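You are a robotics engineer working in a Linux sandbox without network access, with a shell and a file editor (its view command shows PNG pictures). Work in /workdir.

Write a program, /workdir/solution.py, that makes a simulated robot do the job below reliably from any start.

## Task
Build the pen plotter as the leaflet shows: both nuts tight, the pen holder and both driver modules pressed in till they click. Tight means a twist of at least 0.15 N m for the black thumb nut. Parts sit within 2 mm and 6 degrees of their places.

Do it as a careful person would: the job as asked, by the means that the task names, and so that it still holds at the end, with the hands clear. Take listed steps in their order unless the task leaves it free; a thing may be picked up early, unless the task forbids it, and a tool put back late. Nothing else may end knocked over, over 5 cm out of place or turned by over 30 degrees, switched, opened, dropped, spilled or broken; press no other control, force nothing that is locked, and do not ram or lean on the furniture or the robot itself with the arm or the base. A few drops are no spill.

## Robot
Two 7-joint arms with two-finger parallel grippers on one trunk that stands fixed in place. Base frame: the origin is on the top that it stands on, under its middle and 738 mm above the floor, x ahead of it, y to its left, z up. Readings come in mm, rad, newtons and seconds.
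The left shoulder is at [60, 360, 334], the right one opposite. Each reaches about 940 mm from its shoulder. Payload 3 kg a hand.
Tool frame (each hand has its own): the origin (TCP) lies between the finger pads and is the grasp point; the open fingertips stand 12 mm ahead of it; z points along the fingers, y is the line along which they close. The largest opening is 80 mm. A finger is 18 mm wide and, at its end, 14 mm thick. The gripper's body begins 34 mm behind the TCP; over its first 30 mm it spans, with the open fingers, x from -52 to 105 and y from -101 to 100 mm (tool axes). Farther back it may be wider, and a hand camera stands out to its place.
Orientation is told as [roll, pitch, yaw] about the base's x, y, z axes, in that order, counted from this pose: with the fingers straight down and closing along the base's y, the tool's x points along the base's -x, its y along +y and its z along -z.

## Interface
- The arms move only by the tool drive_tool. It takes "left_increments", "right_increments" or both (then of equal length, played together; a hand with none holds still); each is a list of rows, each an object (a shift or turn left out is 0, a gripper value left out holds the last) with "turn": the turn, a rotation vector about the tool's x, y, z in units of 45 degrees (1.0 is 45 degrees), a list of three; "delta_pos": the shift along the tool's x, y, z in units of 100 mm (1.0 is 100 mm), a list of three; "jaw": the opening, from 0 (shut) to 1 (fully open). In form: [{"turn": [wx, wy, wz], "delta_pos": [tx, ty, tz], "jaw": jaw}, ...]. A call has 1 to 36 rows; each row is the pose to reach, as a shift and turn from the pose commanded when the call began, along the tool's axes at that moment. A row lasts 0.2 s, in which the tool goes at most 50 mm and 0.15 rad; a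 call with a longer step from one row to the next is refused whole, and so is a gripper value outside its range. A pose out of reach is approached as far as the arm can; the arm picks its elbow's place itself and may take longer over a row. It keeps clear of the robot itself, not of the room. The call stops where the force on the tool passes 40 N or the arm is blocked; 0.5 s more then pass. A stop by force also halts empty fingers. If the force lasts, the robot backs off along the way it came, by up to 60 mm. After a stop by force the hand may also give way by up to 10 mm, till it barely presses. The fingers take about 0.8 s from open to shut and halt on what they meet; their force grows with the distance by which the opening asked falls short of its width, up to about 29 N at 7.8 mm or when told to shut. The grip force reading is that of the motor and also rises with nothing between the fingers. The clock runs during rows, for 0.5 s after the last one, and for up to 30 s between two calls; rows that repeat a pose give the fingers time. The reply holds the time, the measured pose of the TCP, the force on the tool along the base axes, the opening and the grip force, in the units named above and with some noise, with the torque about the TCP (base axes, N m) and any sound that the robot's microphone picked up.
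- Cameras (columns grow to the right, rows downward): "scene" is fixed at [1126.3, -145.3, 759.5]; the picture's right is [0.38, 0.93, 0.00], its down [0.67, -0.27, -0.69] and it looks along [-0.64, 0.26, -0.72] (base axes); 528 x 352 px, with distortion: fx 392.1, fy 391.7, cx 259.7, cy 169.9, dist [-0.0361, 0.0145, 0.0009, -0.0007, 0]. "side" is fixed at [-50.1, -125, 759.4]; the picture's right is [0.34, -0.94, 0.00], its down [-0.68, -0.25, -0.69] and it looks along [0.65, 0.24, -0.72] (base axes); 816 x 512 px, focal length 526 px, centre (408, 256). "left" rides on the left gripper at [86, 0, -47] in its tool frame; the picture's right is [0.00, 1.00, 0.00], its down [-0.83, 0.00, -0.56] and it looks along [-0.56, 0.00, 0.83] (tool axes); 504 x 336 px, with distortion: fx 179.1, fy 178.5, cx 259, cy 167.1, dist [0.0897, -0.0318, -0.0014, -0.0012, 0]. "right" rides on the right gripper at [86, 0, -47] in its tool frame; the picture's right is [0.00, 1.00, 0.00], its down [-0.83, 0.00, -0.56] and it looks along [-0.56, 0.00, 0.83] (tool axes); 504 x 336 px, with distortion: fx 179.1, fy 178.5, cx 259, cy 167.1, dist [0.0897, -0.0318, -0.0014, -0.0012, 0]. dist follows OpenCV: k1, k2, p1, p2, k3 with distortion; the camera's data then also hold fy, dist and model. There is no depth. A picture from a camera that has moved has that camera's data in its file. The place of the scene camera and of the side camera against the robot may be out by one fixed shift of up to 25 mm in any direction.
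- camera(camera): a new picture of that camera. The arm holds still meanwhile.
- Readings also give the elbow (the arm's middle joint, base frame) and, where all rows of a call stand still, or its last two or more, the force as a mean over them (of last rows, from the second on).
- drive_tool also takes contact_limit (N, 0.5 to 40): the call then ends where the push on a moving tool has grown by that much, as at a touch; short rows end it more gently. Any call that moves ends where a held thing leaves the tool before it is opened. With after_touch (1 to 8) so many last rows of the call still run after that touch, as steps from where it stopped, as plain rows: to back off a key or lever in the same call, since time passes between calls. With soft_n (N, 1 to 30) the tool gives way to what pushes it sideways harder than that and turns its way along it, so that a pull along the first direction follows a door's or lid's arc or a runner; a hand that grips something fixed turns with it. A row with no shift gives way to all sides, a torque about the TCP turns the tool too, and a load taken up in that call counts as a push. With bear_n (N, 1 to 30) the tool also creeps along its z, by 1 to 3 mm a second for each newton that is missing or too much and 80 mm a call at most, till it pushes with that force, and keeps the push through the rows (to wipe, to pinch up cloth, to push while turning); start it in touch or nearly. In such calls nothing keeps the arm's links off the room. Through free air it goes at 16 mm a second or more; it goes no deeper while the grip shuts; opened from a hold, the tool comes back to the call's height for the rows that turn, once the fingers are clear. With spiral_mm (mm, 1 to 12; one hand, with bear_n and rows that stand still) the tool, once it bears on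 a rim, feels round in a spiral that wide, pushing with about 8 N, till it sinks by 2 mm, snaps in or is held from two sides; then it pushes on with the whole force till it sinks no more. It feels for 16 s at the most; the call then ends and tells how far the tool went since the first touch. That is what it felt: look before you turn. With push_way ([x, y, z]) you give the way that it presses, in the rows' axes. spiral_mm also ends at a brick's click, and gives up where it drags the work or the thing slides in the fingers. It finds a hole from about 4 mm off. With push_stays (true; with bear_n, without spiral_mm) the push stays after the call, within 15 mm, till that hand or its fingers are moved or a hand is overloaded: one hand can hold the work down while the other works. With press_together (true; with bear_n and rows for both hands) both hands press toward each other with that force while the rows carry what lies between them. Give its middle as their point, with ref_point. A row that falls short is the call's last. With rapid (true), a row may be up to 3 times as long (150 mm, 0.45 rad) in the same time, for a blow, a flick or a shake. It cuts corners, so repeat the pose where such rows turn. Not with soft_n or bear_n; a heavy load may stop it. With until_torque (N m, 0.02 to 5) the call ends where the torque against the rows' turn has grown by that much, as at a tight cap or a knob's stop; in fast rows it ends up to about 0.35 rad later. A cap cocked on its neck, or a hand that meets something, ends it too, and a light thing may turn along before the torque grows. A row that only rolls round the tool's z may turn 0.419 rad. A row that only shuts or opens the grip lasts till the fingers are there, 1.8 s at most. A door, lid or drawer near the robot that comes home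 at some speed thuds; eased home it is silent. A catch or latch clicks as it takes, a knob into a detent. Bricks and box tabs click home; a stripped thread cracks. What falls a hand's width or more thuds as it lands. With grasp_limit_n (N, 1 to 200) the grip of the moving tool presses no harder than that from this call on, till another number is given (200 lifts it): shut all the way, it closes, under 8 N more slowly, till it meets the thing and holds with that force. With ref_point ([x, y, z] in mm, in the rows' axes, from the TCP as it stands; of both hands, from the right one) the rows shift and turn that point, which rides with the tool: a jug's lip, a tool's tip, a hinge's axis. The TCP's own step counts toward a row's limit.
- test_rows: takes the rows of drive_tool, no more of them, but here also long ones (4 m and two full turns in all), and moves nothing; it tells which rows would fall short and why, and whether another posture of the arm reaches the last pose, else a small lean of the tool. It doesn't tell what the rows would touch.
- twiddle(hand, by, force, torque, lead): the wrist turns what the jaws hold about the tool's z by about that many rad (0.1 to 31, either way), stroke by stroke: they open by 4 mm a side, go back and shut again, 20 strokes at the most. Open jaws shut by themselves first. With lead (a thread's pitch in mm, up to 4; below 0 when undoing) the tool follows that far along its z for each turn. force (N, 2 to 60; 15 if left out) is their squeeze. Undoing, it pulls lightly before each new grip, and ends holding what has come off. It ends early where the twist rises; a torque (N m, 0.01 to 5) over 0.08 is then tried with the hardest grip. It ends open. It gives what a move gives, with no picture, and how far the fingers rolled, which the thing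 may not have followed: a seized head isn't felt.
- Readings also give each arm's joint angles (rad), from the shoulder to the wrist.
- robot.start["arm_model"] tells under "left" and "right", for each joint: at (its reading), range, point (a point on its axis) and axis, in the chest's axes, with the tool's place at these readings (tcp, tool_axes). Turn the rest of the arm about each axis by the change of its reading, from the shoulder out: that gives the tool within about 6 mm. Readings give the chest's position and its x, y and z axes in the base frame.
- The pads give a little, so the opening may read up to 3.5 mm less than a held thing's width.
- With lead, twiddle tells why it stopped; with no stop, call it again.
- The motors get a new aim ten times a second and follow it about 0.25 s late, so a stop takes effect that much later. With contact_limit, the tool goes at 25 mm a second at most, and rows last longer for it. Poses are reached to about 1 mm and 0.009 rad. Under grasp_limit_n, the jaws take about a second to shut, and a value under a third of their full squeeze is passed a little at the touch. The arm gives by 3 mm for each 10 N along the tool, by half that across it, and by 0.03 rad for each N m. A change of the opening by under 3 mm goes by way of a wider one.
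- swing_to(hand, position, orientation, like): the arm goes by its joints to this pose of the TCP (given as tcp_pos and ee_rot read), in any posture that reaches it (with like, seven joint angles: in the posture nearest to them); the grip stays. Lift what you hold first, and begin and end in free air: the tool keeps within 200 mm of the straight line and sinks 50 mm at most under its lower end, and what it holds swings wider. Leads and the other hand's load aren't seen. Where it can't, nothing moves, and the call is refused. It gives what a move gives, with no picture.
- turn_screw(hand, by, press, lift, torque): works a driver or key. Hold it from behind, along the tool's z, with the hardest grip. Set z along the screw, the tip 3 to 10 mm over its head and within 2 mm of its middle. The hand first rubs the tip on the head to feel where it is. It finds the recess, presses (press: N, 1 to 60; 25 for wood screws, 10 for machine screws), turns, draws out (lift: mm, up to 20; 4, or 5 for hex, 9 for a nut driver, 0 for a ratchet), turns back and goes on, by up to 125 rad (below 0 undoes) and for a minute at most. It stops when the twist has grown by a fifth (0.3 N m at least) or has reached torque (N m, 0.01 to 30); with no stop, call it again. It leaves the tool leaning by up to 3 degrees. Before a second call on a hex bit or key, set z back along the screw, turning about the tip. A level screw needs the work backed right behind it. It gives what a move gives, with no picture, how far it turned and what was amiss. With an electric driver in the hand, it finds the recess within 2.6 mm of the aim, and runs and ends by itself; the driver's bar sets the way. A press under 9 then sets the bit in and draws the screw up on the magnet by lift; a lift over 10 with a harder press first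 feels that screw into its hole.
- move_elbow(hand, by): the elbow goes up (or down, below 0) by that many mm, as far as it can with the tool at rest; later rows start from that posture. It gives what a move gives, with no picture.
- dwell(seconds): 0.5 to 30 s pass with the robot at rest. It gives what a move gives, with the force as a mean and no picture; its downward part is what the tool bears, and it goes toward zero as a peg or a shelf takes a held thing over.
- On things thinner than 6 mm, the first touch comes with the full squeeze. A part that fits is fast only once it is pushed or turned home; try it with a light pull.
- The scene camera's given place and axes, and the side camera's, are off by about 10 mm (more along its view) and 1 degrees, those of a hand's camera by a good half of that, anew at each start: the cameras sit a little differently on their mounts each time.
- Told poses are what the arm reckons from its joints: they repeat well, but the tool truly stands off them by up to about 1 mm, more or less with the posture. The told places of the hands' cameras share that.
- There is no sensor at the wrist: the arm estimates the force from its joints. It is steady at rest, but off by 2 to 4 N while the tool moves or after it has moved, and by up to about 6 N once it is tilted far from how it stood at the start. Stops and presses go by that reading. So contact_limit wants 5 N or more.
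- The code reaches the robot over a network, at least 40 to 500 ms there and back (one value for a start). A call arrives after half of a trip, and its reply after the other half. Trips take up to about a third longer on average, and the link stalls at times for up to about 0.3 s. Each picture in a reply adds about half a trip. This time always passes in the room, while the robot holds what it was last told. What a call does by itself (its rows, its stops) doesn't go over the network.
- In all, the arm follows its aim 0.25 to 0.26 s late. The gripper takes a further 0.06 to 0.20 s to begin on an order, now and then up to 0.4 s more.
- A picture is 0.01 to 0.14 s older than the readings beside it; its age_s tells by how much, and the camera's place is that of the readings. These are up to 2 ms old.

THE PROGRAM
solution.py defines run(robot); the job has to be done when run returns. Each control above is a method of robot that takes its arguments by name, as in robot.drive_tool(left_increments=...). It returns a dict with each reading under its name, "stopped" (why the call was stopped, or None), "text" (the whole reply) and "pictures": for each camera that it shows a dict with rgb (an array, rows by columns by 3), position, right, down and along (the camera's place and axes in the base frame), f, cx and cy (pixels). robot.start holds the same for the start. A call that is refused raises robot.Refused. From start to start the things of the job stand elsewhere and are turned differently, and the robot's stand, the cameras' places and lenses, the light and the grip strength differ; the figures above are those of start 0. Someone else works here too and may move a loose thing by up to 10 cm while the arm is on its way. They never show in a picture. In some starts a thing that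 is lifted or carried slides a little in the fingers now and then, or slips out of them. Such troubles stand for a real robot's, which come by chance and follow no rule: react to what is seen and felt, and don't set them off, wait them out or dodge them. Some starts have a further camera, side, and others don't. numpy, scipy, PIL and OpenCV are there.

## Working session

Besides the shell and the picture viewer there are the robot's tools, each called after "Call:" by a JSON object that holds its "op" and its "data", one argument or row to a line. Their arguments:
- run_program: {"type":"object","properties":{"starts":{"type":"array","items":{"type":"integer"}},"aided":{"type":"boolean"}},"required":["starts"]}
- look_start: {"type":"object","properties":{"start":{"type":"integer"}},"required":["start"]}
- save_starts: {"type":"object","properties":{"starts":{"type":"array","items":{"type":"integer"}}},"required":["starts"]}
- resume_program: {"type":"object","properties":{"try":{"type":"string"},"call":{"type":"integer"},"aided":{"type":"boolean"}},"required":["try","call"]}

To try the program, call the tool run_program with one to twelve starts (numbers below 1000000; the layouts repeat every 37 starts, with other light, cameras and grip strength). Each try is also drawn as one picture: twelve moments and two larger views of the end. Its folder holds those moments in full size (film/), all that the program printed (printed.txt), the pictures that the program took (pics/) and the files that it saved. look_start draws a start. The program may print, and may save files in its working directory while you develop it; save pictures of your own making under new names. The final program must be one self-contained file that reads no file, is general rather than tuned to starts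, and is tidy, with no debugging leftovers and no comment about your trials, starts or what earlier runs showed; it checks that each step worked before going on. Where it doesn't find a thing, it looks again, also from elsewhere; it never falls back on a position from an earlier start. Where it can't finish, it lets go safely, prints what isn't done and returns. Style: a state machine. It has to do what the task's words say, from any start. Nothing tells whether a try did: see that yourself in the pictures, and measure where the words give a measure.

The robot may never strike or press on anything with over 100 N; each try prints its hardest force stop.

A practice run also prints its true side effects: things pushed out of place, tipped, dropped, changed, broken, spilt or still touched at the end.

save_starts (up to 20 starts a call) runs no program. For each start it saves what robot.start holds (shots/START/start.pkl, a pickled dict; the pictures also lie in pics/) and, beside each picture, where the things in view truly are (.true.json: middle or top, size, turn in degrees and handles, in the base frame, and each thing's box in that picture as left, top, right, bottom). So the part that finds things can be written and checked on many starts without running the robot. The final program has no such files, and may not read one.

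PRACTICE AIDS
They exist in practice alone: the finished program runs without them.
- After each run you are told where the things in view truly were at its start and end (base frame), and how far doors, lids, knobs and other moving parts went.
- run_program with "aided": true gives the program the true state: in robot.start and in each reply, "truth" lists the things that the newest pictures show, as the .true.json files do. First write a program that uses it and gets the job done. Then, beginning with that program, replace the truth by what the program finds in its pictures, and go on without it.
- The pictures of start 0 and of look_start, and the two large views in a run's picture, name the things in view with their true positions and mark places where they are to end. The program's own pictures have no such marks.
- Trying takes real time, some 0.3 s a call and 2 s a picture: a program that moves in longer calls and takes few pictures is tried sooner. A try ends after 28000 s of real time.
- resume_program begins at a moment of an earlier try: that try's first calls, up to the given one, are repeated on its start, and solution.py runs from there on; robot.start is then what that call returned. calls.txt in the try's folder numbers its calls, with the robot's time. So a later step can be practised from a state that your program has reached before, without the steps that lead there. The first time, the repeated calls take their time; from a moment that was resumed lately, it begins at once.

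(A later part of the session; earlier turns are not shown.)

```bash
cd /workdir; cat src/a_geometry.py src/b_shape.py src/c_parts.py
```

```text
import itertools
from collections import Counter
from dataclasses import dataclass
from functools import cached_property

import cv2
import numpy as np
from scipy import ndimage
from scipy.spatial import cKDTree
from scipy.spatial.transform import Rotation

# ----------------------------------------------------------------------------
# Poses: 4 x 4 matrices, lengths in mm, angles in degrees unless said otherwise
# ----------------------------------------------------------------------------

X, Y, Z = np.eye(3)
inv = np.linalg.inv
norm = np.linalg.norm


def frame(rotation, origin=(0, 0, 0)):
    T = np.eye(4)
    T[:3, :3], T[:3, 3] = rotation, origin
    return T


def pose(x=0, y=0, z=0, yaw=0, pitch=0, roll=0):
    return frame(Rotation.from_euler('xyz', [roll, pitch, yaw], degrees=True).as_matrix(), (x, y, z))


def from_twist(twist):
    """The pose of a shift (mm) followed by a rotation vector (rad)."""
    return frame(Rotation.from_rotvec(twist[3:]).as_matrix(), twist[:3])


def to_twist(T):
    return np.r_[T[:3, 3], Rotation.from_matrix(T[:3, :3]).as_rotvec()]


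def apply(T, points):
    return np.asarray(points, float) @ T[:3, :3].T + T[:3, 3]


def shifted(T, shift):
    return frame(T[:3, :3], T[:3, 3] + shift)


def raised(T, height):
    return shifted(T, Z * height)


def yaw_of(T):
    return np.degrees(np.arctan2(T[1, 0], T[0, 0]))


def lean_of(T):
    return np.degrees(np.arccos(np.clip(T[2, 2], -1, 1)))


def wrap(angle):
    return (angle + 180) % 360 - 180


def apart(A, B):
    """Distance and angle between two poses."""
    twist = to_twist(inv(A) @ B)
    return norm(twist[:3]), np.degrees(norm(twist[3:]))


def between(A, B, share):
    return A @ from_twist(to_twist(inv(A) @ B) * share)


def spread(shift, turn):
    """Standard deviations of a pose: three shifts (mm) and three turns (degrees)."""
    return np.r_[np.broadcast_to(shift, 3), np.radians(np.broadcast_to(turn, 3))]


# ----------------------------------------------------------------------------
# Shapes: coloured boxes and round bars, with the edges that a picture shows of them
# ----------------------------------------------------------------------------

EDGE_STEP = 1.5


class Shape:
    def __init__(self):
        self.boxes, self.box_colours = np.zeros((0, 2, 3)), []
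        self.bars, self.bar_colours = [], []
        self.marks = []
        self.points = np.zeros((0, 3))
        self.tangents = np.zeros((0, 3))

    def line(self, a, b, trim=1.5):
        a, b = np.array(a, float), np.array(b, float)
        length = norm(b - a)
        if length > 2 * trim + 1:
            steps = np.linspace(trim, length - trim, min(70, int(length / EDGE_STEP + 0.37)))
            self._add_edge(a + np.outer(steps / length, b - a), (b - a) / length)
        return self

    def rectangle(self, x, y, z, width, depth):
        corners = [(x + i * width / 2, y + j * depth / 2, z) for i, j in ((-1, -1), (1, -1), (1, 1), (-1, 1))]
        for k in range(4):
            self.line(corners[k - 1], corners[k])
        return self

    def circle(self, x, y, z, diameter):
        angles = np.linspace(0, 2 * np.pi, max(16, int(np.pi * diameter / EDGE_STEP)), endpoint=False)
        cos, sin, nil = np.cos(angles), np.sin(angles), 0 * angles
        self._add_edge(np.c_[cos, sin, nil] * diameter / 2 + (x, y, z), np.c_[-sin, cos, nil])
        return self

    def solid(self, colour, x, y, foot, top, width, depth):
        """A box without edges."""
        corners = [(x - width / 2, y - depth / 2, foot), (x + width / 2, y + depth / 2, top)]
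        self.boxes = np.concatenate([self.boxes, [corners]])
        self.box_colours.append(colour)
        return self

    def block(self, colour, x, y, foot, top, width, depth, foot_edge=True):
        self.solid(colour, x, y, foot, top, width, depth).rectangle(x, y, top, width, depth)
        return self.rectangle(x, y, foot, width, depth) if foot_edge else self

    def pocket(self, colour, x, y, foot, top, width, depth, wall, mouth=1.3):
        """Four walls round a hollow whose visible rim lies `mouth` under their top."""
        for side in (-1, 1):
            self.solid(colour, x + side * (width - wall) / 2, y, foot, top - mouth, wall, depth)
            self.solid(colour, x, y + side * (depth - wall) / 2, foot, top - mouth, width, wall)
            self.solid(colour, x + side * (width - 1) / 2, y, foot, top, 1, depth)
            self.solid(colour, x, y + side * (depth - 1) / 2, foot, top, width, 1)
        self.rectangle(x, y, top - mouth, width - 2 * wall, depth - 2 * wall)
        return self.rectangle(x, y, top, width, depth).rectangle(x, y, foot, width, depth)

    def bar(self, colour, start, axis, length, diameter, flanks=True):
        """A cylinder from `start` along the axis with that index."""
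        self.bars.append((np.array(start, float), axis, length, diameter / 2, flanks))
        self.bar_colours.append(colour)
        return self

    def drum(self, colour, foot, top, diameter):
        self.circle(0, 0, foot, diameter).circle(0, 0, top, diameter)
        return self.bar(colour, (0, 0, foot), 2, top - foot, diameter)

    def label(self, colour, x, y, z, width, depth):
        self.marks.append((colour, np.array([x, y, z]), np.array([width / 2, depth / 2, 0.1]), np.inf))
        return self.rectangle(x, y, z, width, depth)

    def hole(self, x, y, z, diameter):
        self.marks.append(('black', np.array([x, y, z]), np.array([diameter / 2, diameter / 2, 0.1]), 2))
        return self.circle(x, y, z, diameter)

    def _add_edge(self, points, tangents):
        self.points = np.vstack([self.points, points])
        self.tangents = np.vstack([self.tangents, np.broadcast_to(tangents, points.shape)])

    def edges(self, eye):
        """Points and tangents of all edges, the flanks of the bars as seen from `eye` included."""
        points, tangents = [self.points], [self.tangents]
        for start, axis, length, radius, flanks in self.bars:
            along = np.eye(3)[axis]
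            toward = (eye - start) * (1 - along)
            distance = norm(toward)
            if not flanks or distance < radius + 2:
                continue
            toward /= distance
            cos = radius / distance
            steps = np.linspace(1, length - 1, max(2, int(length / EDGE_STEP + 0.37)))
            for side in (-1, 1):
                flank = radius * (cos * toward + side * np.sqrt(1 - cos * cos) * np.cross(along, toward))
                points.append(start + flank + np.outer(steps, along))
                tangents.append(np.tile(along, (len(steps), 1)))
        return np.vstack(points), np.vstack(tangents)

    def depths(self, eye, rays, margin=0.0):
        """For each solid and ray from `eye`, the multiple of the ray at which it enters, or infinity."""
        rays = np.where(np.abs(rays) < 1e-9, 1e-9, rays)
        enter, leave = np.zeros((len(self.boxes), len(rays))), np.inf
        for k in range(3):
            a = (self.boxes[:, :1, k] - margin - eye[k]) / rays[:, k]
            b = (self.boxes[:, 1:, k] + margin - eye[k]) / rays[:, k]
            enter, leave = np.maximum(enter, np.minimum(a, b)), np.minimum(leave, np.maximum(a, b))
        depths = [np.where((0 < enter) & (enter < leave), enter, np.inf)]
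        for start, axis, length, radius, _ in self.bars:
            across = [k for k in range(3) if k != axis]
            offset, flat = (eye - start)[across], rays[:, across]
            square = (flat * flat).sum(1)
            middle = -(flat @ offset) / square
            half = np.sqrt(np.maximum(middle ** 2 - (offset @ offset - (radius + margin) ** 2) / square, 0))
            a = (start[axis] - margin - eye[axis]) / rays[:, axis]
            b = (start[axis] + length + margin - eye[axis]) / rays[:, axis]
            enter, leave = np.maximum(middle - half, np.minimum(a, b)), np.minimum(middle + half, np.maximum(a, b))
            depths.append(np.where((0 < enter) & (enter < leave), enter, np.inf))
        return np.vstack(depths)

    def hides(self, eye, points, margin):
        """Which of the points are hidden from `eye` by this shape, grown by `margin`."""
        rays = points - eye
        return self.depths(eye, rays, margin).min(0) < 1 - max(0.5, 3 * margin) / norm(rays, axis=1)

    def paint(self, eye, rays):
        """For each ray the index of the colour that it meets (-1 for none), and its depth."""
        depths = self.depths(eye, rays)
        depth = depths.min(0)
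        hit = np.flatnonzero(np.isfinite(depth))
        colours = np.full(len(rays), -1)
        palette = np.array([COLOURS.index(colour) for colour in self.box_colours + self.bar_colours])
        colours[hit] = palette[depths[:, hit].argmin(0)]
        points = eye + rays[hit] * depth[hit, None]
        for colour, middle, half, order in self.marks:
            colours[hit[norm((points - middle) / half, order, axis=1) < 1]] = COLOURS.index(colour)
        return colours, depth

    def cloud(self, step):
        """Points all over the shape's solids, about `step` apart."""
        def run(low, high):
            return np.linspace(low, high, int((high - low) / step) + 2)
        points = []
        for low, high in self.boxes:
            grid = np.stack(np.meshgrid(*map(run, low, high)), -1).reshape(-1, 3)
            points.append(grid[((grid == low) | (grid == high)).any(1)])
        for start, axis, length, radius, _ in self.bars:
            angles = np.linspace(0, 2 * np.pi, max(8, int(7 * radius / step)), endpoint=False)
            ring = np.roll(np.c_[0 * angles, np.cos(angles), np.sin(angles)], axis, 1) * radius
            points += [start + ring + k * np.eye(3)[axis] for k in run(0, length)]
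        return np.vstack(points)

    @cached_property
    def probes(self):
        """A few hundred points spread through the shape's outline, to sample its colours by."""
        points = self.cloud(np.ptp(self.cloud(50), axis=0).max() / 50)
        points = points[np.random.default_rng(0).permutation(len(points))[:300]]
        return points + 0.06 * (points.mean(0) - points)

    def distances(self, points):
        """How far each point lies outside the shape's boxes; below 0 inside."""
        outside = np.maximum(self.boxes[:, None, 0] - points, points - self.boxes[:, None, 1])
        return (norm(np.maximum(outside, 0), axis=2) + np.minimum(outside.max(2), 0)).min(0)


# ----------------------------------------------------------------------------
# The kit. Each part's frame has x to the right, y to the back and z up from its foot,
# as the part sits in the plotter; the base's origin lies on its top face.
# ----------------------------------------------------------------------------

# Each colour as ranges of warmth, greenness and brightness: logarithms, counted from the mat's.
TONES = {
    'mat': ((-0.04, 0.025), (-0.02, 0.02), (-0.6, 0.3)),
    'steel': ((0.05, 0.14), (-0.04, 0.02), (-0.55, 0.5)),
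    'grey': ((0.05, 0.3), (-0.01, 0.04), (-0.9, 0.5)),
    'slate': ((-0.1, 0.2), (-0.04, 0.1), (-3, -0.45)),
    'black': ((-0.4, 1.8), (-0.3, 0.5), (-3, -0.85)),
    'white': ((0, 0.18), (-0.04, 0.03), (0.27, 0.9)),
    'paper': ((0.11, 0.24), (-0.02, 0.04), (-0.7, 0.5)),
    'cream': ((0.23, 0.5), (0.045, 0.12), (-0.3, 0.5)),
    'teal': ((-0.7, -0.15), (0.06, 0.35), (-1.4, 0.2)),
    'red': ((0.3, 1.4), (-0.5, -0.09), (-1.3, 0.3)),
    'yellow': ((0.85, 2.3), (0.22, 0.8), (-1.4, 0.4)),
    'purple': ((-0.5, 0.25), (-0.8, -0.2), (-1.6, 0.2)),
    'blue': ((-1.5, -0.35), (-0.25, 0.02), (-1.4, 0.1)),
    'orange': ((0.45, 1.3), (-0.04, 0.11), (-0.6, 0.4)),
    'brass': ((0.2, 0.9), (0, 0.16), (-0.9, 0.2)),
    'wood': ((0.42, 0.9), (0.01, 0.12), (-1.1, 0.3)),
}
TONE_SOFTNESS = (0.025, 0.025, 0.15)
COLOURS = list(TONES)
MAT_TOP = 2.0
STUDS = ((-88, 30), (88, 30))


def base_shape():
    shape = Shape().block('steel', 0, 0, -12, -1, 212, 170).label('cream', -71, -70.9, -1, 60.4, 11.2)
    for x, y in ((-18, 57), (-18, -57), (44, -66.4), (88, -66.4)):
        shape.bar('steel', (x, y, 0), 2, 6, 5.2)
    for x, y in STUDS:
        shape.bar('steel', (x, y, 0), 2, 82, 5.8)
    return shape


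def sled_shape():
    shape = Shape().block('slate', 0, 0, 0, 7.7, 56, 130).hole(-18, 57, 7.7, 6.6).hole(-18, -57, 7.7, 6.6)
    shape.pocket('slate', 14, 48, 7.7, 13.7, 25, 25, 3).block('grey', -6, -18, 7.7, 21.6, 30, 40, False)
    shape.bar('grey', (-23, -48, 9.3), 1, 96, 3, False).bar('grey', (3, -48, 9.3), 1, 84, 3, False)
    return shape.bar('grey', (-6, -6, 21.6), 2, 5, 5).bar('grey', (-6, -30, 21.6), 2, 5, 5)


def motor_shape():
    shape = Shape().block('grey', 0, 0, 0.4, 17.3, 16.9, 16.9).label('orange', 0, 2, 17.3, 10.1, 8.2)
    return shape.bar('brass', (0, -59, 10), 1, 50, 2.9)


def bed_shape():
    shape = Shape().block('white', 0, 0, 0, 8.9, 58, 58)
    return shape.label('red', 0, 26, 8.9, 22, 4).label('red', 0, -26, 8.9, 22, 4)


def controller_shape():
    shape = Shape().block('red', 0, 0, 0, 8.8, 58, 42).hole(-22, -14, 8.8, 6).hole(22, -14, 8.8, 6)
    return shape.pocket('black', -14, 6, 8.8, 15.7, 19.2, 12.2, 2.3).pocket('black', 14, 6, 8.8, 15.7, 19.2, 12.2, 2.3)


def module_shape():
    shape = Shape().solid('black', 0, 0, 0, 7.3, 14, 7).block('purple', 0, 0, 7.3, 11.2, 20, 15)
    for k in range(-2, 3):
        shape.block('purple', 3.17 * k, 0, 11.2, 21, 1.4, 13, False)
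    return shape


def spacer_shape():
    return Shape().drum('grey', 0, 63.8, 19.8).hole(0, 0, 63.8, 6.4).hole(0, 0, 0, 6.4)


def gantry_shape():
    shape = Shape().block('teal', 0, 0, 0, 9.8, 202, 36).hole(-88, 0, 9.8, 6.7).hole(88, 0, 9.8, 6.7)
    shape.pocket('slate', 46, 5, 9.8, 15.8, 25, 25, 3).pocket('slate', -6, -6, 9.8, 19.8, 20, 14, 2.9)
    return shape.bar('grey', (-69, 14, 11.5), 0, 97, 3, False)


def nut_shape():
    return Shape().drum('slate', 5.3, 14.5, 24.2).bar('slate', (0, 0, 0), 2, 5.3, 14, False).hole(0, 0, 14.5, 6.2)


def holder_shape():
    return Shape().block('yellow', 0, 0, 10, 24, 22, 60).solid('yellow', 0, 23, 0, 10, 14, 8).hole(0, -19, 24, 10.5)


def pen_shape():
    shape = Shape().bar('blue', (0, 0, 8), 2, 55, 9.5).bar('blue', (0, 0, 0), 2, 8, 4, False)
    return shape.bar('blue', (0, 0, 63), 2, 29, 14.6).circle(0, 0, 63, 14.6).bar('blue', (0, 0, 92), 2, 3, 9, False)


def rack_shape():
    return Shape().block('wood', 0, 0, 0, 16, 100, 160).block('wood', 28, 29, 16, 40, 26, 26)


def leaflet_shape():
    return Shape().block('paper', 0, 148.5, -3, 0, 420, 297, False)


def hand_shape(gap):
    """The gripper in its tool frame; the first four boxes are the fingers."""
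    shape = Shape()
    for side in (-1, 1):
        shape.solid('black', 0, side * (gap / 2 + 7), -6, 12, 19, 14)
        shape.solid('grey', 0, side * (gap / 2 + 13), -34, -6, 23, 26)
    shape.solid('grey', 0, 0, -60, -34, 44, 204).solid('grey', 0, 0, -126, -60, 54, 208)
    shape.solid('grey', 0, 0, -126, -55, 66, 90).solid('grey', 0, 22, -170, -115, 88, 132)
    shape.solid('black', -40.5, 0, -84, -43, 25, 38)
    return shape.solid('black', 87.5, 0, -84, -46, 37, 26).solid('black', 52.5, 0, -98, -62, 55, 12)


@dataclass
class Pinch:
    """Where the fingers may take a part: closing along its x or y, their tips one of `floors` above its foot."""
    across: str
    width: float
    floors: tuple
    height: float
    shifts: tuple = (0,)
    cost: float = 0
    centre: tuple = (0, 0)


class Kind:
    """A sort of part. `rest` is how it lies as supplied, and it looks the same after a turn by `symmetry`."""

    def __init__(self, name, shape, rest, symmetry, pinches=()):
        self.name, self.shape, self.rest, self.symmetry, self.pinches = name, shape, rest, symmetry, pinches
        self.size = np.ptp(shape.cloud(50), axis=0).max()
        self.cloud = shape.cloud(np.clip(self.size / 40, 3, 8))
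        self.middle = (self.cloud.min(0) + self.cloud.max(0)) / 2


ROUND = 0
ON_MAT = pose(z=MAT_TOP)
BASE = Kind('base', base_shape(), pose(z=18), 360)
RACK = Kind('rack', rack_shape(), ON_MAT, 360)
LEAFLET = Kind('leaflet', leaflet_shape(), pose(z=4, roll=62.5), 360)
SLED = Kind('sled', sled_shape(), ON_MAT, 360, [
    Pinch('x', 56, (1.5, 3.5), 5, (-8, -16, 0, -24)), Pinch('y', 40, (12, 15), 17, cost=3, centre=(-6, -18))])
MOTOR = Kind('motor', motor_shape(), ON_MAT, 360, [
    Pinch('x', 18, (7.5, 10.5), 12, (-1,)), Pinch('y', 18, (12.7,), 15, cost=6)])
BED = Kind('bed', bed_shape(), ON_MAT, 180, [
    Pinch('x', 58, (1.5, 4), 5, (0, -8, 8)), Pinch('y', 58, (1.5, 4), 5, (0, -8, 8))])
CONTROLLER = Kind('controller', controller_shape(), ON_MAT, 360, [
    Pinch('y', 42, (1.5, 4), 5, (0, -6, -12, -16)), Pinch('x', 58, (1.5, 4), 5, (0, -6, 6))])
MODULE = Kind('module', module_shape(), pose(z=11), 180, [Pinch('x', 14, (12.2,), 17), Pinch('y', 13, (12.2,), 17)])
SPACER = Kind('spacer', spacer_shape(), ON_MAT, ROUND, [Pinch('y', 20, (46,), 55)])
GANTRY = Kind('gantry', gantry_shape(), ON_MAT, 360, [Pinch('y', 36, (1.5, 4.5), 6, (2, -8, 12))])
NUT = Kind('nut', nut_shape(), ON_MAT, ROUND, [Pinch('y', 24, (3,), 10)])
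HOLDER = Kind('holder', holder_shape(), pose(z=8), 360, [
    Pinch('x', 22, (12, 16), 19, (14, 0, 20)), Pinch('y', 60, (12, 15, 17.5), 19, (0, -4))])
PEN = Kind('pen', pen_shape(), pose(z=8), ROUND, [Pinch('y', 15, (70,), 80)])
RACK_DEPTH = {MODULE: 8, HOLDER: 11, PEN: 36}


@dataclass
class Step:
    """A step of the leaflet: a part goes `stroke` mm down onto its `seat` in the frame of an earlier step's part."""
    name: str
    kind: Kind
    parent: str
    seat: np.ndarray
    stroke: float
    fastening: str = None


STEPS = [
    Step('sled', SLED, 'base', pose(), 6),
    Step('sled motor', MOTOR, 'sled', pose(14, 48, 8), 6),
    Step('paper bed', BED, 'sled', pose(-6, -18, 22), 6),
    Step('controller', CONTROLLER, 'base', pose(66, -52.4), 6),
    Step('right module', MODULE, 'controller', pose(14, 6, 9), 7, 'click'),
    Step('left module', MODULE, 'controller', pose(-14, 6, 9), 7, 'click'),
    Step('left spacer', SPACER, 'base', pose(*STUDS[0]), 82),
    Step('right spacer', SPACER, 'base', pose(*STUDS[1]), 82),
    Step('gantry', GANTRY, 'base', pose(0, 30, 64), 18),
    Step('left nut', NUT, 'base', pose(*STUDS[0], 74), 8, 'screw'),
    Step('right nut', NUT, 'base', pose(*STUDS[1], 74), 8, 'screw'),
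    Step('gantry motor', MOTOR, 'gantry', pose(46, 5, 10, -90), 6),
    Step('pen holder', HOLDER, 'gantry', pose(-6, -29, 10), 10, 'click'),
    Step('pen', PEN, 'pen holder', pose(0, -19, -39), 63),
]
```

```bash
cd /workdir; cat src/d_fit.py src/e_arm.py
```

```text
# ----------------------------------------------------------------------------
# Measuring: shapes are fitted to the edges in the pictures
# ----------------------------------------------------------------------------

PIXEL_SPREAD = 1.0
LEAST_EDGE = 5.0


class Unknown:
    """A pose that is being estimated, with its prior; a spread of 0 holds that axis fixed."""

    def __init__(self, prior, deviations, start=None):
        self.prior = prior.copy()
        self.T = (prior if start is None else start).copy()
        self.deviations = np.maximum(deviations, 1e-6)
        self.error = self.deviations


def chained(links):
    """The product of a chain of poses and unknowns, and the frame of each unknown in it."""
    T, frames = np.eye(4), []
    for link in links:
        T = T @ (link.T if isinstance(link, Unknown) else link)
        if isinstance(link, Unknown):
            frames.append((link, T))
    return T, frames


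class View:
    """A picture, its lens, and the chain of poses that leads to its camera."""

    def __init__(self, picture):
        self.rgb = picture['rgb'].astype(np.float32)
        self.height, self.width = self.rgb.shape[:2]
        self.focal = np.array([picture['f'], picture.get('fy', picture['f'])])
        self.centre = np.array([picture['cx'], picture['cy']])
        self.distortion = np.array(picture.get('dist', np.zeros(5)), float)
        axes = np.column_stack([picture['right'], picture['down'], picture['along']])
        self.told = frame(Rotation.from_matrix(axes).as_matrix(), picture['position'])
        self.links = [self.told]
        self.hand = self.slack = None
        self.blockers = []
        self.tones = self.likeness = self.free = None

    @property
    def camera(self):
        return chained(self.links)[0]

    def pixels(self, points):
        """Pixel of each point (camera frame), and whether it lies in the picture."""
        depth = np.maximum(points[..., 2], 1e-3)
        x, y = points[..., 0] / depth, points[..., 1] / depth
        k1, k2, p1, p2, k3 = self.distortion
        r2 = np.minimum(x * x + y * y, 3.0)
        radial = 1 + r2 * (k1 + r2 * (k2 + r2 * k3))
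        bent = np.stack([x * radial + 2 * p1 * x * y + p2 * (r2 + 2 * x * x),
                         y * radial + p1 * (r2 + 2 * y * y) + 2 * p2 * x * y], -1)
        uv = bent * self.focal + self.centre
        inside = (r2 < 3.0) & (uv > 4).all(-1) & (uv < (self.width - 5, self.height - 5)).all(-1)
        return uv, inside

    def project(self, points):
        return self.pixels(apply(inv(self.camera), points))

    def sample(self, image, uv, method=cv2.INTER_LINEAR):
        uv = np.clip(uv, -1e3, 1e4).astype(np.float32)
        return cv2.remap(image, uv[..., 0], uv[..., 1], method, borderMode=cv2.BORDER_REPLICATE)


class Sight:
    """One shape, placed by a chain of poses, in one view; `others` (shape, chain) may hide it."""

    def __init__(self, view, shape, links, others=()):
        self.view, self.shape, self.links, self.others = view, shape, links, list(others)

    def to_camera(self):
        return inv(self.view.camera) @ chained(self.links)[0]

    def hidden(self, eye, points):
        """Which points of this shape lie behind other shapes."""
        hidden, T = np.zeros(len(points), bool), chained(self.links)[0]
        for shape, links in self.others + self.view.blockers:
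            N = inv(chained(links)[0]) @ T
            hidden |= shape.hides(apply(N, eye), apply(N, points), 0.4)
        return hidden

    def choose_edges(self):
        """Keeps the edge points that the view shows, clear of each other."""
        M = self.to_camera()
        eye = inv(M)[:3, 3]
        points, tangents = self.shape.edges(eye)
        uv, inside = self.view.pixels(apply(M, points))
        way = self.view.pixels(apply(M, points + 0.2 * tangents))[0] - uv
        keep = np.flatnonzero(inside & (norm(way, axis=1) > 0.04))
        keep = keep[~self.shape.hides(eye, points[keep], -0.15)]
        keep = keep[~self.hidden(eye, points[keep])]
        uv, way = uv[keep], way[keep] / norm(way[keep], axis=1)[:, None]
        normals = np.c_[-way[:, 1], way[:, 0]]
        clear = np.ones(len(keep), bool)
        if len(keep):
            i, j = cKDTree(uv).query_pairs(3.0, output_type='ndarray').T
            gap = np.abs(((uv[j] - uv[i]) * normals[i]).sum(1))
            crowded = (gap > 0.6) & (gap < 2.2) & (np.abs((way[i] * way[j]).sum(1)) > 0.95)
            clear[np.r_[i[crowded], j[crowded]]] = False
        self.chosen = keep[clear]
        self.points, self.normals = points[self.chosen], normals[clear]

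    def match(self, reach):
        """Finds for each edge point the picture's edge within `reach` pixels across it."""
        self.choose_edges()
        self.found, self.strength = np.zeros((0, 2)), np.zeros(0)
        if not len(self.points):
            return
        uv = self.view.pixels(apply(self.to_camera(), self.points))[0]
        steps = np.arange(-reach - 1, reach + 1.01, 0.5)
        across = uv[:, None] + steps[:, None] * self.normals[:, None]
        along = self.normals[:, None, ::-1] * (1, -1)
        profile = sum(self.view.sample(self.view.rgb, across + k * along, cv2.INTER_CUBIC) for k in (-1, 0, 1)) / 3
        slope = norm(profile[:, 2:] - profile[:, :-2], axis=2)
        left, middle, right = slope[:, :-2], slope[:, 1:-1], slope[:, 2:]
        steps = steps[2:-2]
        merit = np.sqrt(middle) * ((middle >= left) & (middle > right)) * np.exp(-(steps / reach) ** 2)
        best = np.arange(len(uv)), merit.argmax(1)
        fine = 0.25 * (right - left)[best] / np.maximum((2 * middle - left - right)[best], 1e-3)
        self.found = uv + (steps[best[1]] + np.clip(fine, -0.25, 0.25))[:, None] * self.normals
        self.strength = np.where(merit[best] > 0, middle[best], 0)

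    def misfit(self, points=None):
        uv = self.view.pixels(apply(self.to_camera(), self.points if points is None else points))[0]
        return ((uv - self.found) * self.normals).sum(1)

    def weights(self, misfit, scale):
        trust = np.clip((self.strength - LEAST_EDGE) / (3 * LEAST_EDGE), 0, 1)
        return trust / (1 + (misfit / scale) ** 2) ** 2 / PIXEL_SPREAD ** 2

    def gradients(self):
        """The misfit, and its derivative by the twist of each unknown that takes part."""
        T, movers = chained(self.links)
        misfit = self.misfit()
        slope = np.stack([self.misfit(self.points + 0.01 * axis) - misfit for axis in np.eye(3)], 1) / 0.01
        derivatives = []
        for sign, frames in ((1, movers), (-1, chained(self.view.links)[1])):
            for unknown, F in frames:
                N = inv(F) @ T
                g = sign * slope @ N[:3, :3].T
                derivatives.append((unknown, np.hstack([g, np.cross(apply(N, self.points), g)])))
        return misfit, derivatives

    def agreeing(self):
        """The number of edge points that lie on an edge of the picture."""
        return int(((np.abs(self.misfit()) < 0.8) & (self.strength > LEAST_EDGE)).sum()) if len(self.points) else 0


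def agreement(sights):
    """The share of edge points that agree; it tends to a half where there are few of them."""
    return (sum(s.agreeing() for s in sights) + 2) / (sum(len(s.points) for s in sights) + 4)


def fit(sights, unknowns, reaches=(5, 3, 2, 1.5)):
    """Robust least squares over the unknowns; gives the share of edge points that agree."""
    slot = {id(u): slice(6 * k, 6 * k + 6) for k, u in enumerate(unknowns)}
    deviations = np.concatenate([u.deviations for u in unknowns])
    for reach in reaches:
        for sight in sights:
            sight.match(reach)
        for scale in (0.8 * reach, 0.5 * reach, 0.4 * reach):
            H = np.eye(len(deviations))
            b = np.concatenate([to_twist(inv(u.T) @ u.prior) for u in unknowns]) / deviations
            for sight in sights:
                if len(sight.points):
                    misfit, derivatives = sight.gradients()
                    J = np.zeros((len(misfit), len(deviations)))
                    for unknown, derivative in derivatives:
                        if id(unknown) in slot:
                            J[:, slot[id(unknown)]] += derivative * unknown.deviations
                    weighted = J.T * sight.weights(misfit, scale)
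                    H += weighted @ J
                    b -= weighted @ misfit
            step = np.linalg.solve(H, b) * deviations
            for u in unknowns:
                u.T = u.T @ from_twist(step[slot[id(u)]])
    errors = np.sqrt(np.diag(inv(H))) * deviations
    for u in unknowns:
        u.error = errors[slot[id(u)]]
    return agreement(sights)


# ----------------------------------------------------------------------------
# The arms
# ----------------------------------------------------------------------------

DOWN = frame(np.diag([-1.0, 1.0, -1.0]))
CAMERA = frame(np.column_stack([(0, 1, 0), (-0.82646, 0, -0.56299), (-0.56299, 0, 0.82646)]), (86, 0, -47))
WRIST = (0, 0, -207)
FULL_OPEN = 80.0
MOST_ROWS = 36
LIMIT_MARGIN = 0.08
ELBOW_OUT = 1.17
TOUCH = 6.0


class Trouble(Exception):
    """A step didn't go as planned; the state machine decides what to do about it."""


def hand_pose(x, y, z, yaw=0, pitch=0):
    """A tool pose, counted from fingers down; a positive pitch lifts the hand's camera."""
    return pose(x, y, z, yaw, pitch) @ DOWN


def camera_at(x, y, z, yaw, pitch):
    """The tool pose that puts the hand's camera at a place."""
    tool = hand_pose(x, y, z, yaw, pitch)
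    return shifted(tool, -tool[:3, :3] @ CAMERA[:3, 3])


def heading_of(tool):
    return np.degrees(np.arctan2(-tool[0, 1], tool[1, 1]))


class Arm:
    def __init__(self, robot, side):
        self.robot, self.side = robot, side
        model = robot.start['arm_model'][side]
        chest = frame(np.array(robot.start['chest axes']).T, robot.start['chest position'])
        self.model_joints = np.array(model['at'])
        self.limits = np.array(model['range'])
        self.model_points = apply(chest, model['point'])
        self.model_axes = np.array([chest[:3, :3] @ axis / norm(axis) for axis in np.array(model['axis'])])
        self.model_tool = chest @ frame(Rotation.from_matrix(np.array(model['tool_axes']).T).as_matrix(), model['tcp'])
        self.shoulder = self.model_points[0]
        self.sense = np.sign(self.model_axes[0, 2])
        self.mount = Unknown(np.eye(4), spread((6, 6, 9), 0.7))
        self.calibrated = False
        self.load = self.load_gap = None
        self.read(robot.start)

    def read(self, reply, aim=None):
        """Takes in a reply; rows count from the pose last commanded, which `self.aim` keeps track of."""
        def reading(name):
            return np.array(reply[f'{self.side}_{name}'], float)
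        self.tool = frame(Rotation.from_euler('xyz', reading('ee_rot')).as_matrix(), reading('tcp_pos')) @ DOWN
        self.joints, self.force = reading('joint angles'), reading('ft_force')
        self.torque, self.gap = reading('wrist_torque'), float(reading('finger_gap'))
        self.aim = self.tool if aim is None or apart(aim, self.tool)[0] > 2 else between(aim, self.tool, 0.3)
        return reply

    def kinematics(self, joints):
        """The tool's pose, and a point and the direction of each joint's axis."""
        turns = Rotation.from_rotvec(self.model_axes * (joints - self.model_joints)[:, None]).as_matrix()
        T, points, axes = np.eye(4), [], []
        for turn, point, axis in zip(turns, self.model_points, self.model_axes):
            points.append(apply(T, point))
            axes.append(T[:3, :3] @ axis)
            T = T @ frame(turn, point - turn @ point)
        return T @ self.model_tool, np.array(points), np.array(axes)

    def elbow_side(self, points):
        """How far the elbow stands out of the upright plane through shoulder and wrist, and that plane's normal."""
        normal = np.cross(Z, points[5] - self.shoulder)
        normal *= np.sign(self.shoulder[1]) / norm(normal)
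        return (points[3] - self.shoulder) @ normal, normal

    def bearing(self, tool):
        wrist = apply(tool, WRIST) - self.shoulder
        return np.degrees(np.arctan2(wrist[1], wrist[0]))

    def heading(self, tool):
        """The hand's heading, in that turn of the wrist which lies within its range."""
        middle = self.bearing(tool) - self.sense * np.degrees(self.limits[6].mean())
        return middle + wrap(heading_of(tool) - middle)

    def posture(self, tool, seed=None):
        """Joint angles that reach a pose with the elbow as upright as may be, or None."""
        if norm(apply(tool, WRIST) - self.shoulder) > 810:
            return None
        low, high = self.limits[:, 0] + LIMIT_MARGIN, self.limits[:, 1] - LIMIT_MARGIN
        if seed is None:
            bearing = self.bearing(tool)
            seed = np.radians([self.sense * bearing, 23, 0, 115, 0, 43, self.sense * (bearing - self.heading(tool))])
        joints = np.clip(seed, low, high)
        for _ in range(40):
            reached, points, axes = self.kinematics(joints)
            side, normal = self.elbow_side(points)
            turn = Rotation.from_matrix(tool[:3, :3] @ reached[:3, :3].T).as_rotvec()
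            error = np.r_[tool[:3, 3] - reached[:3, 3], 200 * turn, -0.02 * side]
            elbow = np.cross(axes, points[3] - points) @ normal * (np.arange(7) < 3)
            J = np.vstack([np.cross(axes, reached[:3, 3] - points).T, 200 * axes.T, 0.02 * elbow])
            pull = J.T @ error
            J = J * ~(((joints <= low) & (pull < 0)) | ((joints >= high) & (pull > 0)))
            step = np.linalg.solve(J.T @ J + (4 + norm(error[:6])) * np.eye(7), J.T @ error)
            step *= min(1, 0.4 / (np.abs(step).max() + 1e-9))
            joints = np.clip(joints + step, low, high)
            if np.abs(step).max() < 2e-3:
                break
        distance, angle = apart(self.kinematics(joints)[0], tool)
        tucked_in = abs(side) < 30 and points[3, 1] / self.shoulder[1] < ELBOW_OUT
        return joints if distance < 1.5 and angle < 0.7 and tucked_in and 0.52 < joints[3] < 2.88 else None

    def lift_elbow(self):
        """Brings the elbow back to the upright posture that the plans count on, if it has drifted."""
        if abs(self.elbow_side(self.kinematics(self.joints)[1])[0]) > 50 and self.posture(self.tool) is not None:
            self.read(self.robot.move_elbow(hand=self.side, by=200))

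    def line(self, start, goal, step):
        """Poses `step` mm apart from `start` to `goal`, turning the way round that the wrist allows."""
        headings = self.heading(start), self.heading(goal)
        tilts = [pose(yaw=-heading) @ frame(T[:3, :3]) for heading, T in zip(headings, (start, goal))]
        angle = abs(headings[1] - headings[0]) + apart(*tilts)[1]
        count = max(1, int(np.ceil(apart(start, goal)[0] / step)), int(np.ceil(angle / min(7, step / 3))))
        return [pose(*(start[:3, 3] + share * (goal - start)[:3, 3]), np.interp(share, (0, 1), headings))
                @ between(*tilts, share) for share in np.arange(1, count + 1) / count]

    def increments(self, poses, opening=None):
        jaw = {} if opening is None else {'jaw': float(np.clip(opening / FULL_OPEN, 0, 1))}
        return {f'{self.side}_increments': [
            {'delta_pos': (twist[:3] / 100).tolist(), 'turn': (twist[3:] / (np.pi / 4)).tolist(), **jaw}
            for twist in (to_twist(inv(self.aim) @ T) for T in poses)]}

    def drive(self, poses, opening=None, **options):
        """Plays the poses as rows, in as many calls as it takes, and gives the reply of the last call."""
        while True:
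            count = next((k for k, T in enumerate(poses[:MOST_ROWS]) if k and apart(self.aim, T)[1] > 160), MOST_ROWS)
            batch, poses = poses[:count], poses[count:]
            reply = self.robot.drive_tool(**self.increments(batch, opening), **options)
            self.read(reply, None if reply['stopped'] else batch[-1])
            if not poses or reply['stopped'] or apart(self.tool, batch[-1])[0] > 8:
                return reply

    def move(self, *goals, step=30, opening=None, **options):
        """Goes through the goals by straight lines, or raises Trouble."""
        poses = [T for start, goal in zip((self.aim,) + goals, goals) for T in self.line(start, goal, step)]
        came = [self.aim] + poses
        reply = self.drive(poses + poses[-1:], opening, **options)
        if reply['stopped']:
            reached = int(np.argmin([sum(apart(self.tool, T)) for T in came]))
            self.drive(self.line(self.aim, came[max(0, reached - 2)], 15))
            raise Trouble(f'the {self.side} arm met something: {reply["stopped"]}')
        if 2 < apart(self.tool, goals[-1])[0] < 15:
            self.drive(self.line(self.aim, goals[-1], step) + poses[-1:])
        distance, angle = apart(self.tool, goals[-1])
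        if distance > 4 or angle > 2:
            raise Trouble(f'the {self.side} hand did not arrive')

    def feel(self, goal, step, limit=TOUCH):
        """Goes toward the goal until it touches something, and tells whether it did."""
        return bool(self.drive(self.line(self.aim, goal, step), contact_limit=limit)['stopped'])

    def set_opening(self, opening):
        self.drive([self.aim], opening)
```

```bash
cd /workdir; cat src/f_find.py src/g_bench.py
```

```text
# ----------------------------------------------------------------------------
# Finding: the pictures' colours are laid on level planes and compared with each shape from above
# ----------------------------------------------------------------------------

BENCH = (100, 980, -150, 520)
TALLEST = 110
MAT_MIDDLE = (200, 850, -50, 280)


def tones_of(rgb):
    logs = np.log(cv2.GaussianBlur(rgb, (0, 0), 0.6) + 12)
    red, green, blue = np.moveaxis(logs, -1, 0)
    return np.dstack([red - blue, green - (red + blue) / 2, logs.mean(2)])


def grid_of(area, height, cell):
    xs, ys = np.meshgrid(np.arange(area[0], area[1], cell), np.arange(area[2], area[3], cell))
    return np.dstack([xs, ys, np.full(xs.shape, float(height))])


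def mat_hue(views):
    """Warmth and greenness of the mat: the commonest ones in the middle of the bench."""
    hues = []
    for view in views:
        uv, inside = view.project(grid_of(MAT_MIDDLE, MAT_TOP, 5))
        hues.append(view.sample(tones_of(view.rgb), uv)[inside, :2])
    hues = np.vstack(hues)
    counts = cKDTree(hues).query_ball_point(hues[::50], 0.012, return_length=True)
    return np.median(hues[norm(hues - hues[::50][counts.argmax()], axis=1) < 0.025], 0)


def resemblance(tones, colour, leeway=0):
    """1 where the tones are those of a colour, -1 where they aren't."""
    low, high = np.array(TONES[colour]).T
    inside = (np.minimum(tones - low, high - tones) + leeway) / TONE_SOFTNESS + 1
    return (2 * np.clip(inside, 0, 1).min(-1) - 1).astype(np.float32)


def likeness(view, colour):
    if colour not in view.likeness:
        view.likeness[colour] = resemblance(view.tones, colour)
    return view.likeness[colour]


def take_tones(view, hue):
    """Counts the view's tones from the mat's, and marks the pixels that the robot's own hand covers."""
    tones = tones_of(view.rgb)
    on_mat = norm(tones[..., :2] - hue, axis=2) < 0.02
    brightness = np.percentile(tones[on_mat, 2], 60) if on_mat.mean() > 0.02 else np.log(165)
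    view.tones, view.likeness = (tones - (*hue, brightness)).astype(np.float32), {}
    lens = np.array([[view.focal[0], 0, view.centre[0]], [0, view.focal[1], view.centre[1]], [0, 0, 1]])
    pixels = grid_of((1, view.width + 1, 1, view.height + 1), 0, 3)[..., :2]
    rays = cv2.undistortPoints(pixels.reshape(-1, 1, 2).copy(), lens, view.distortion)[:, 0]
    rays, free = np.c_[rays, np.ones(len(rays))], np.ones(len(rays), bool)
    for shape, links in view.blockers:
        N = inv(chained(links)[0]) @ view.camera
        free &= np.isinf(shape.depths(N[:3, 3], rays @ N[:3, :3].T, 2).min(0))
    view.free = cv2.resize(free.reshape(pixels.shape[:2]).astype(np.float32), (view.width, view.height))


class Layers:
    """How much each cell of a level plane looks like a colour, as a mean over some views."""

    def __init__(self, views, area, cell):
        self.views, self.area, self.cell = views, area, cell
        self.looks, self.maps = {}, {}

    def map(self, colour, height):
        if height not in self.looks:
            points, self.looks[height] = grid_of(self.area, height, self.cell), []
            for view in self.views:
                uv, inside = view.project(points)
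                nearness = (300 / np.maximum(norm(points - view.camera[:3, 3], axis=2), 150)) ** 3
                self.looks[height].append((uv.astype(np.float32), inside * view.sample(view.free, uv) * nearness))
        if (colour, height) not in self.maps:
            looks = list(zip(self.views, self.looks[height]))
            total = sum(weight * view.sample(likeness(view, colour), uv) for view, (uv, weight) in looks)
            self.maps[colour, height] = (total / (sum(weight for _, (_, weight) in looks) + 0.01)).astype(np.float32)
        return self.maps[colour, height]


def template(shape, rest):
    """A shape that lies in the pose `rest`, from above: groups of (colour, height, weight, points), rim included."""
    outline = apply(rest, shape.cloud(10))
    reach = np.abs(outline[:, :2]).max() + 14
    step = max(1.0, reach / 60)
    points = grid_of((-reach, reach, -reach, reach), 0, step)
    eye, N = np.array([0, 0, 1e5]), inv(rest)
    colours, depth = shape.paint(apply(N, eye), (points.reshape(-1, 3) - eye) @ N[:3, :3].T)
    colours = colours.reshape(points.shape[:2])
    heights = np.where(colours < 0, 0, 1e5 * (1 - depth.reshape(colours.shape)))
    distance, nearest = ndimage.distance_transform_edt(colours < 0, step, return_indices=True)
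    rim = (distance > 5) & (distance < 9 + step)
    layer = max(4.0, reach / 25)
    heights = np.round(np.where(rim, heights[tuple(nearest)] - 5, heights) / layer) * layer
    groups = []
    for cells, palette, share in ((colours >= 0, colours, 0.6), (rim, colours[tuple(nearest)], -0.4)):
        cells = cells & (heights < TALLEST)
        found = [(COLOURS[int(c)], h, points[cells & (palette == c) & (heights == h), :2])
                 for c, h in np.unique(np.c_[palette[cells], heights[cells]], axis=0)]
        weights = np.array([len(group[2]) for group in found]) ** 0.6
        weights *= weights > 0.1 * weights.max()
        groups += [(c, h, share * w / weights.sum(), xy) for (c, h, xy), w in zip(found, weights) if w]
    for (start, axis, length, *_), colour in zip(shape.bars, shape.bar_colours):
        if length > 0.5 * np.ptp(outline, axis=0).max() and abs(rest[2, axis]) > 0.9:
            cores = apply(rest, start + np.outer((0.3, 0.6, 0.9), length * np.eye(3)[axis]))
            groups += [(colour, round(core[2]), 0.1, core[None, :2]) for core in cores]
    total = sum(abs(group[2]) for group in groups)
    return [(colour, height, weight / total, xy) for colour, height, weight, xy in groups]


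def candidates(layers, shape, rest, yaws, count):
    """The poses, of `rest` turned and shifted over the layers' area, that match the colours best."""
    groups = template(shape, rest)
    half = int(max(norm(xy, axis=1).max() for *_, xy in groups) / layers.cell) + 2
    peaks = []
    for yaw in yaws:
        score, turn = 0, pose(yaw=yaw)[:2, :2]
        for colour, height, weight, xy in groups:
            kernel = np.zeros((2 * half + 1,) * 2, np.float32)
            cells = np.round(xy @ turn.T / layers.cell).astype(int) + half
            np.add.at(kernel, (cells[:, 1], cells[:, 0]), weight / len(xy))
            score = score + cv2.filter2D(layers.map(colour, height), -1, kernel, borderType=cv2.BORDER_CONSTANT)
        rows, columns = np.nonzero((score == cv2.dilate(score, np.ones((9, 9)))) & (score > 0))
        peaks += [(score[r, c], layers.area[0] + c * layers.cell, layers.area[2] + r * layers.cell, yaw)
                  for r, c in zip(rows, columns)]
    best = []
    for score, x, y, yaw in sorted(peaks, reverse=True):
        if all(np.hypot(x - u, y - v) > 14 or abs(wrap(yaw - turn)) > 50 for _, u, v, turn in best):
            best.append((score, x, y, yaw))
            if len(best) == count:
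                break
    return [(score, pose(x, y, 0, yaw) @ rest) for score, x, y, yaw in best]


# ----------------------------------------------------------------------------
# The bench: what lies where, kept up to date from the hands' pictures
# ----------------------------------------------------------------------------

LARGE = 100
SURE = 0.6
SHADE = (0.01, 0.01, 0.6)
LANDMARKS = (BED, GANTRY, CONTROLLER, SLED, BASE)
SUPPLY = LANDMARKS + (HOLDER, MODULE, MODULE, RACK, PEN, NUT, NUT, SPACER, SPACER, MOTOR, MOTOR, LEAFLET)


class Thing:
    """A thing on the bench: its last known pose, whether it has left that, and the step that has mounted it."""

    def __init__(self, kind):
        self.kind, self.T, self.lost, self.step = kind, None, True, None

    @property
    def middle(self):
        return apply(self.T, self.kind.middle)


def level_unknown(kind, T, shift, turn, height=0.0):
    """A chain of poses for a thing that may be shifted and turned on a level surface, and its unknown."""
    round_one = kind.symmetry == ROUND and abs(T[2, 2]) > 0.9
    unknown = Unknown(pose(*T[:3, 3]), spread((shift, shift, height), (0, 0, 0 if round_one else turn)))
    return [unknown, frame(T[:3, :3])], unknown


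def colour_share(sight):
    """How much of the shape the view shows, and how much of that has the right colour."""
    view, M = sight.view, sight.to_camera()
    eye = inv(M)[:3, 3]
    rays = sight.shape.probes - eye
    colours, depth = sight.shape.paint(eye, rays)
    points, colours = eye + rays[colours >= 0] * depth[colours >= 0, None], colours[colours >= 0]
    uv, shown = view.pixels(apply(M, points))
    shown &= ~sight.hidden(eye, points)
    tones = view.sample(view.tones, uv[None])[0]
    right = sum((colours == c) & (resemblance(tones, COLOURS[c], SHADE) > 0) for c in np.unique(colours))
    return shown.mean(), (right * shown).sum() / max(shown.sum(), 1)


def merit(sights):
    """How well a fitted shape suits the pictures, from 0 to 1, and how much of it the best picture shows."""
    shown, right = np.array([colour_share(sight) for sight in sights] + [(1e-6, 0)]).T
    return agreement(sights) * min(1, 0.3 + (shown @ right) / shown.sum()), shown.max()


class Bench:
    def __init__(self, robot):
        self.robot = robot
        self.things = [Thing(kind) for kind in SUPPLY]
        self.base = self.of_kind(BASE)[0]
        self.hue = self.mat = None

    def of_kind(self, kind):
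        return [thing for thing in self.things if thing.kind is kind]

    def known(self, *but):
        return [thing for thing in self.things if not thing.lost and thing not in but]

    def plotter(self):
        return [self.base] + [thing for thing in self.things if thing.step]

    def mounted(self, name):
        return self.base if name == 'base' else next((t for t in self.things if t.step and t.step.name == name), None)

    def seat(self, step):
        return self.mounted(step.parent).T @ step.seat if step.parent else step.seat

    def cloud(self, *but):
        things = [thing for thing in self.things if thing.T is not None and thing not in but]
        return np.vstack([np.zeros((0, 3))] + [apply(thing.T, thing.kind.cloud) for thing in things])

    def view(self, arm):
        return self.as_view(self.robot.camera(camera=arm.side)['pictures'][arm.side], arm)

    def as_view(self, picture, arm):
        view = View(picture)
        tool = view.told @ inv(CAMERA)
        view.slack = Unknown(np.eye(4), spread((0.3, 0.3, 0.6), 0.06))
        view.hand = [pose(*tool[:3, 3]), view.slack, frame(tool[:3, :3])]
        view.links = view.hand + [CAMERA, arm.mount]
        view.blockers = [(hand_shape(arm.gap), view.hand)]
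        if self.hue is not None:
            take_tones(view, self.hue)
        return view

    def sights(self, views, thing, links):
        """The thing, placed by `links`, in those views that show some of it."""
        points = apply(chained(links)[0], thing.kind.shape.probes)
        sights = []
        for view in views:
            if view.project(points)[1].mean() > 0.1:
                eye = view.camera[:3, 3]
                way = (points.mean(0) - eye) / norm(points.mean(0) - eye)
                others = [(other.kind.shape, [other.T]) for other in self.known(thing) if other.kind is not LEAFLET and
                          norm(np.cross(other.middle - eye, way)) < 0.7 * (other.kind.size + thing.kind.size)]
                sights.append(Sight(view, thing.kind.shape, links, others))
        return sights

    def try_at(self, views, thing, T, reaches, shift=6, turn=4, height=0.0):
        """Fits the thing near a pose. Gives the merit, how much of it is seen, and the fitted pose."""
        links, unknown = level_unknown(thing.kind, T, shift, turn, height)
        sights = self.sights(views, thing, links)
        fit(sights, [unknown], reaches)
        return (*merit(sights), chained(links)[0])

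    def check(self, view, part):
        """Measures the part and its loose neighbours anew, and marks those as lost that the view shows to be gone."""
        near = [thing for thing in self.known(*self.plotter()[1:]) if thing.kind is not LEAFLET
                and norm((thing.middle - part.middle)[:2]) < 200 + thing.kind.size / 2]
        self.adjust([view], near, (4, 2.5, 1.5), 2)
        for thing in near:
            quality, shown, T = self.try_at([view], thing, thing.T, (3, 1.5), 3, 3)
            log('  check', thing.kind.name, '%.2f %.2f' % (quality, shown), T[:3, 3], '%.1f' % yaw_of(T)) if thing is part or quality < 0.6 and shown > 0.5 else 0
            if quality < (SURE - 0.1 if thing is part else 0.3) and (thing is part or shown > 0.6):
                thing.lost = True
            elif thing is part:
                thing.T = T

    def find(self, views, things, area=BENCH):
        """Searches the views for these things, and sets the pose of each one that it is sure of."""
        layers = {cell: Layers(views, area, cell) for cell in (2.0, 4.0)}
        proposals = {}
        for thing in things:
            kind = thing.kind
            if kind not in proposals:
                limit = 40 if kind is LEAFLET else kind.symmetry / 2
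                yaws = np.arange(-limit, limit + 1e-3, 15 if kind.size < 30 else 6)
                proposals[kind] = candidates(layers[4.0 if kind.size > LARGE else 2.0], kind.shape, kind.rest, yaws, 30)
            best = 0
            for score, T in [(score, T) for score, T in proposals[kind] if not self.taken(thing, T)][:8]:
                if score > max(0.15, best):
                    quality, shown, T = self.try_at(views, thing, T, (8, 5, 3, 2, 1.5))
                    log('     cand', kind.name, '%.2f %.2f %.2f' % (score, quality, shown), T[:3, 3], '%.0f' % yaw_of(T))
                    enough = shown > min(0.25, 40 / kind.size)
                    if quality > SURE and enough and score * quality > best and not self.taken(thing, T):
                        best, found = score * quality, T
            if best:
                self.put(thing, found)

    def put(self, thing, T):
        """Sets a thing's pose; what is mounted on the base goes along with it."""
        for rider in self.plotter()[1:] if thing is self.base else ():
            rider.T = T @ inv(thing.T) @ rider.T
        thing.T, thing.lost = T, False

    def taken(self, thing, T):
        """Whether another thing already fills the room that this one would take."""
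        if thing.kind in (RACK, BASE, LEAFLET):
            return False
        middle = apply(T, thing.kind.middle)
        for other in self.known(thing):
            N = inv(other.T)
            depth = other.kind.shape.depths(apply(N, middle + 200 * Z), -N[None, :3, 2]).min()
            if other.kind is not LEAFLET and depth < 200 - 40 * (other.kind is RACK and thing.kind is PEN) + 1:
                return True
        return False

    def adjust(self, views, things, reaches, shift, *more):
        """Fits the things' poses, and further unknowns, to all views at once."""
        chains = [level_unknown(thing.kind, thing.T, shift, shift / 2) for thing in things]
        sights = [s for thing, (links, _) in zip(things, chains) for s in self.sights(views, thing, links)]
        quality = fit(sights, [*more] + [u for _, u in chains] + [view.slack for view in views], reaches)
        if more:
            for thing, (links, _) in zip(things, chains):
                self.put(thing, chained(links)[0])
        return quality

    def take_stock(self, views, arm):
        """Finds the mat, the camera's true place on the hand, and then all things."""
        self.hue = mat_hue(views)
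        for view in views:
            take_tones(view, self.hue)
        layers = Layers(views, BENCH, 4.0)
        for thing in self.things[:len(LANDMARKS)]:
            yaws = np.arange(-thing.kind.symmetry / 2, thing.kind.symmetry / 2, 6)
            for _, T in candidates(layers, thing.kind.shape, thing.kind.rest, yaws, 1):
                self.put(thing, T)
        self.adjust(views, self.known(), (12, 9, 7, 5, 3, 2, 1.5), 8, arm.mount)
        for thing in self.things:
            thing.T, thing.lost = None, True
        self.find(views, self.things)
        labels, _ = ndimage.label(ndimage.binary_opening(layers.map('mat', MAT_TOP) > 0.5, iterations=2))
        sizes = np.bincount(labels.ravel())
        cells = grid_of(BENCH, MAT_TOP, 4.0)[(labels > 0) & (sizes[labels] > 0.1 * sizes[1:].max(initial=0)), :2]
        self.mat = cv2.convexHull(cells.astype(np.float32)) if len(cells) else None
        return self.adjust(views, self.known(), (3, 2, 1.5), 2, arm.mount)

    def measure_plotter(self, view):
        """Fits the base and all that is mounted on it to a view, and gives the share of edges that agree."""
        whole = Unknown(pose(*self.base.T[:3, 3]), spread((3, 3, 0), (0, 0, 1)))
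        things, chains, unknowns, sights = self.plotter(), [], [whole, view.slack], []
        for thing in things:
            own = Unknown(np.eye(4), spread((0.3, 0.3, 0), (0, 0, 0 if thing.kind.symmetry == ROUND else 0.25)))
            chains.append([whole, inv(whole.T) @ (self.seat(thing.step) if thing.step else thing.T), own])
            unknowns += [own] * (thing is not self.base)
            sights += self.sights([view], thing, chains[-1])
        quality = fit(sights, unknowns, (5, 3, 2, 1.5))
        log('  plotter %.2f' % quality, to_twist(inv(whole.prior) @ whole.T)[[0, 1, 5]] * [1, 1, 57], 'slack', view.slack.T[:3, 3])
        keep_picture(view, sights)
        if quality > SURE:
            for thing, links in zip(things, chains):
                thing.T = shifted(chained(links)[0], -view.slack.T[:3, 3] * (1, 1, 0))
        return quality

    def free_spots(self, thing, yaw):
        """Poses for a thing on bare mat, those with the most room first."""
        cloud = self.cloud(thing)
        low, tall = cKDTree(cloud[:, :2]), cKDTree(cloud[cloud[:, 2] > 40, :2])
        outline = apply(pose(yaw=yaw), thing.kind.shape.probes - thing.kind.middle)[::5, :2]
        spots = []
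        for x, y, _ in grid_of((280, 760, -120, 330), 0, 20).reshape(-1, 3):
            room = low.query(outline + (x, y))[0].min()
            if room > 12 and min(cv2.pointPolygonTest(self.mat, tuple(p), True) for p in outline + (x, y)) > 12:
                clear = min(tall.query((x, y))[0], 130) / 4 + min(room, 130 if thing.kind is SPACER else 45)
                spots.append((clear - 0.02 * norm(thing.middle[:2] - (x, y)), x, y))
        best = []
        for _, x, y in sorted(spots, reverse=True):
            if all(np.hypot(x - u, y - v) > 50 for u, v in best):
                best.append((x, y))
        return [pose(x, y, MAT_TOP, yaw) @ pose(*-thing.kind.middle[:2]) for x, y in best[:8]]
```

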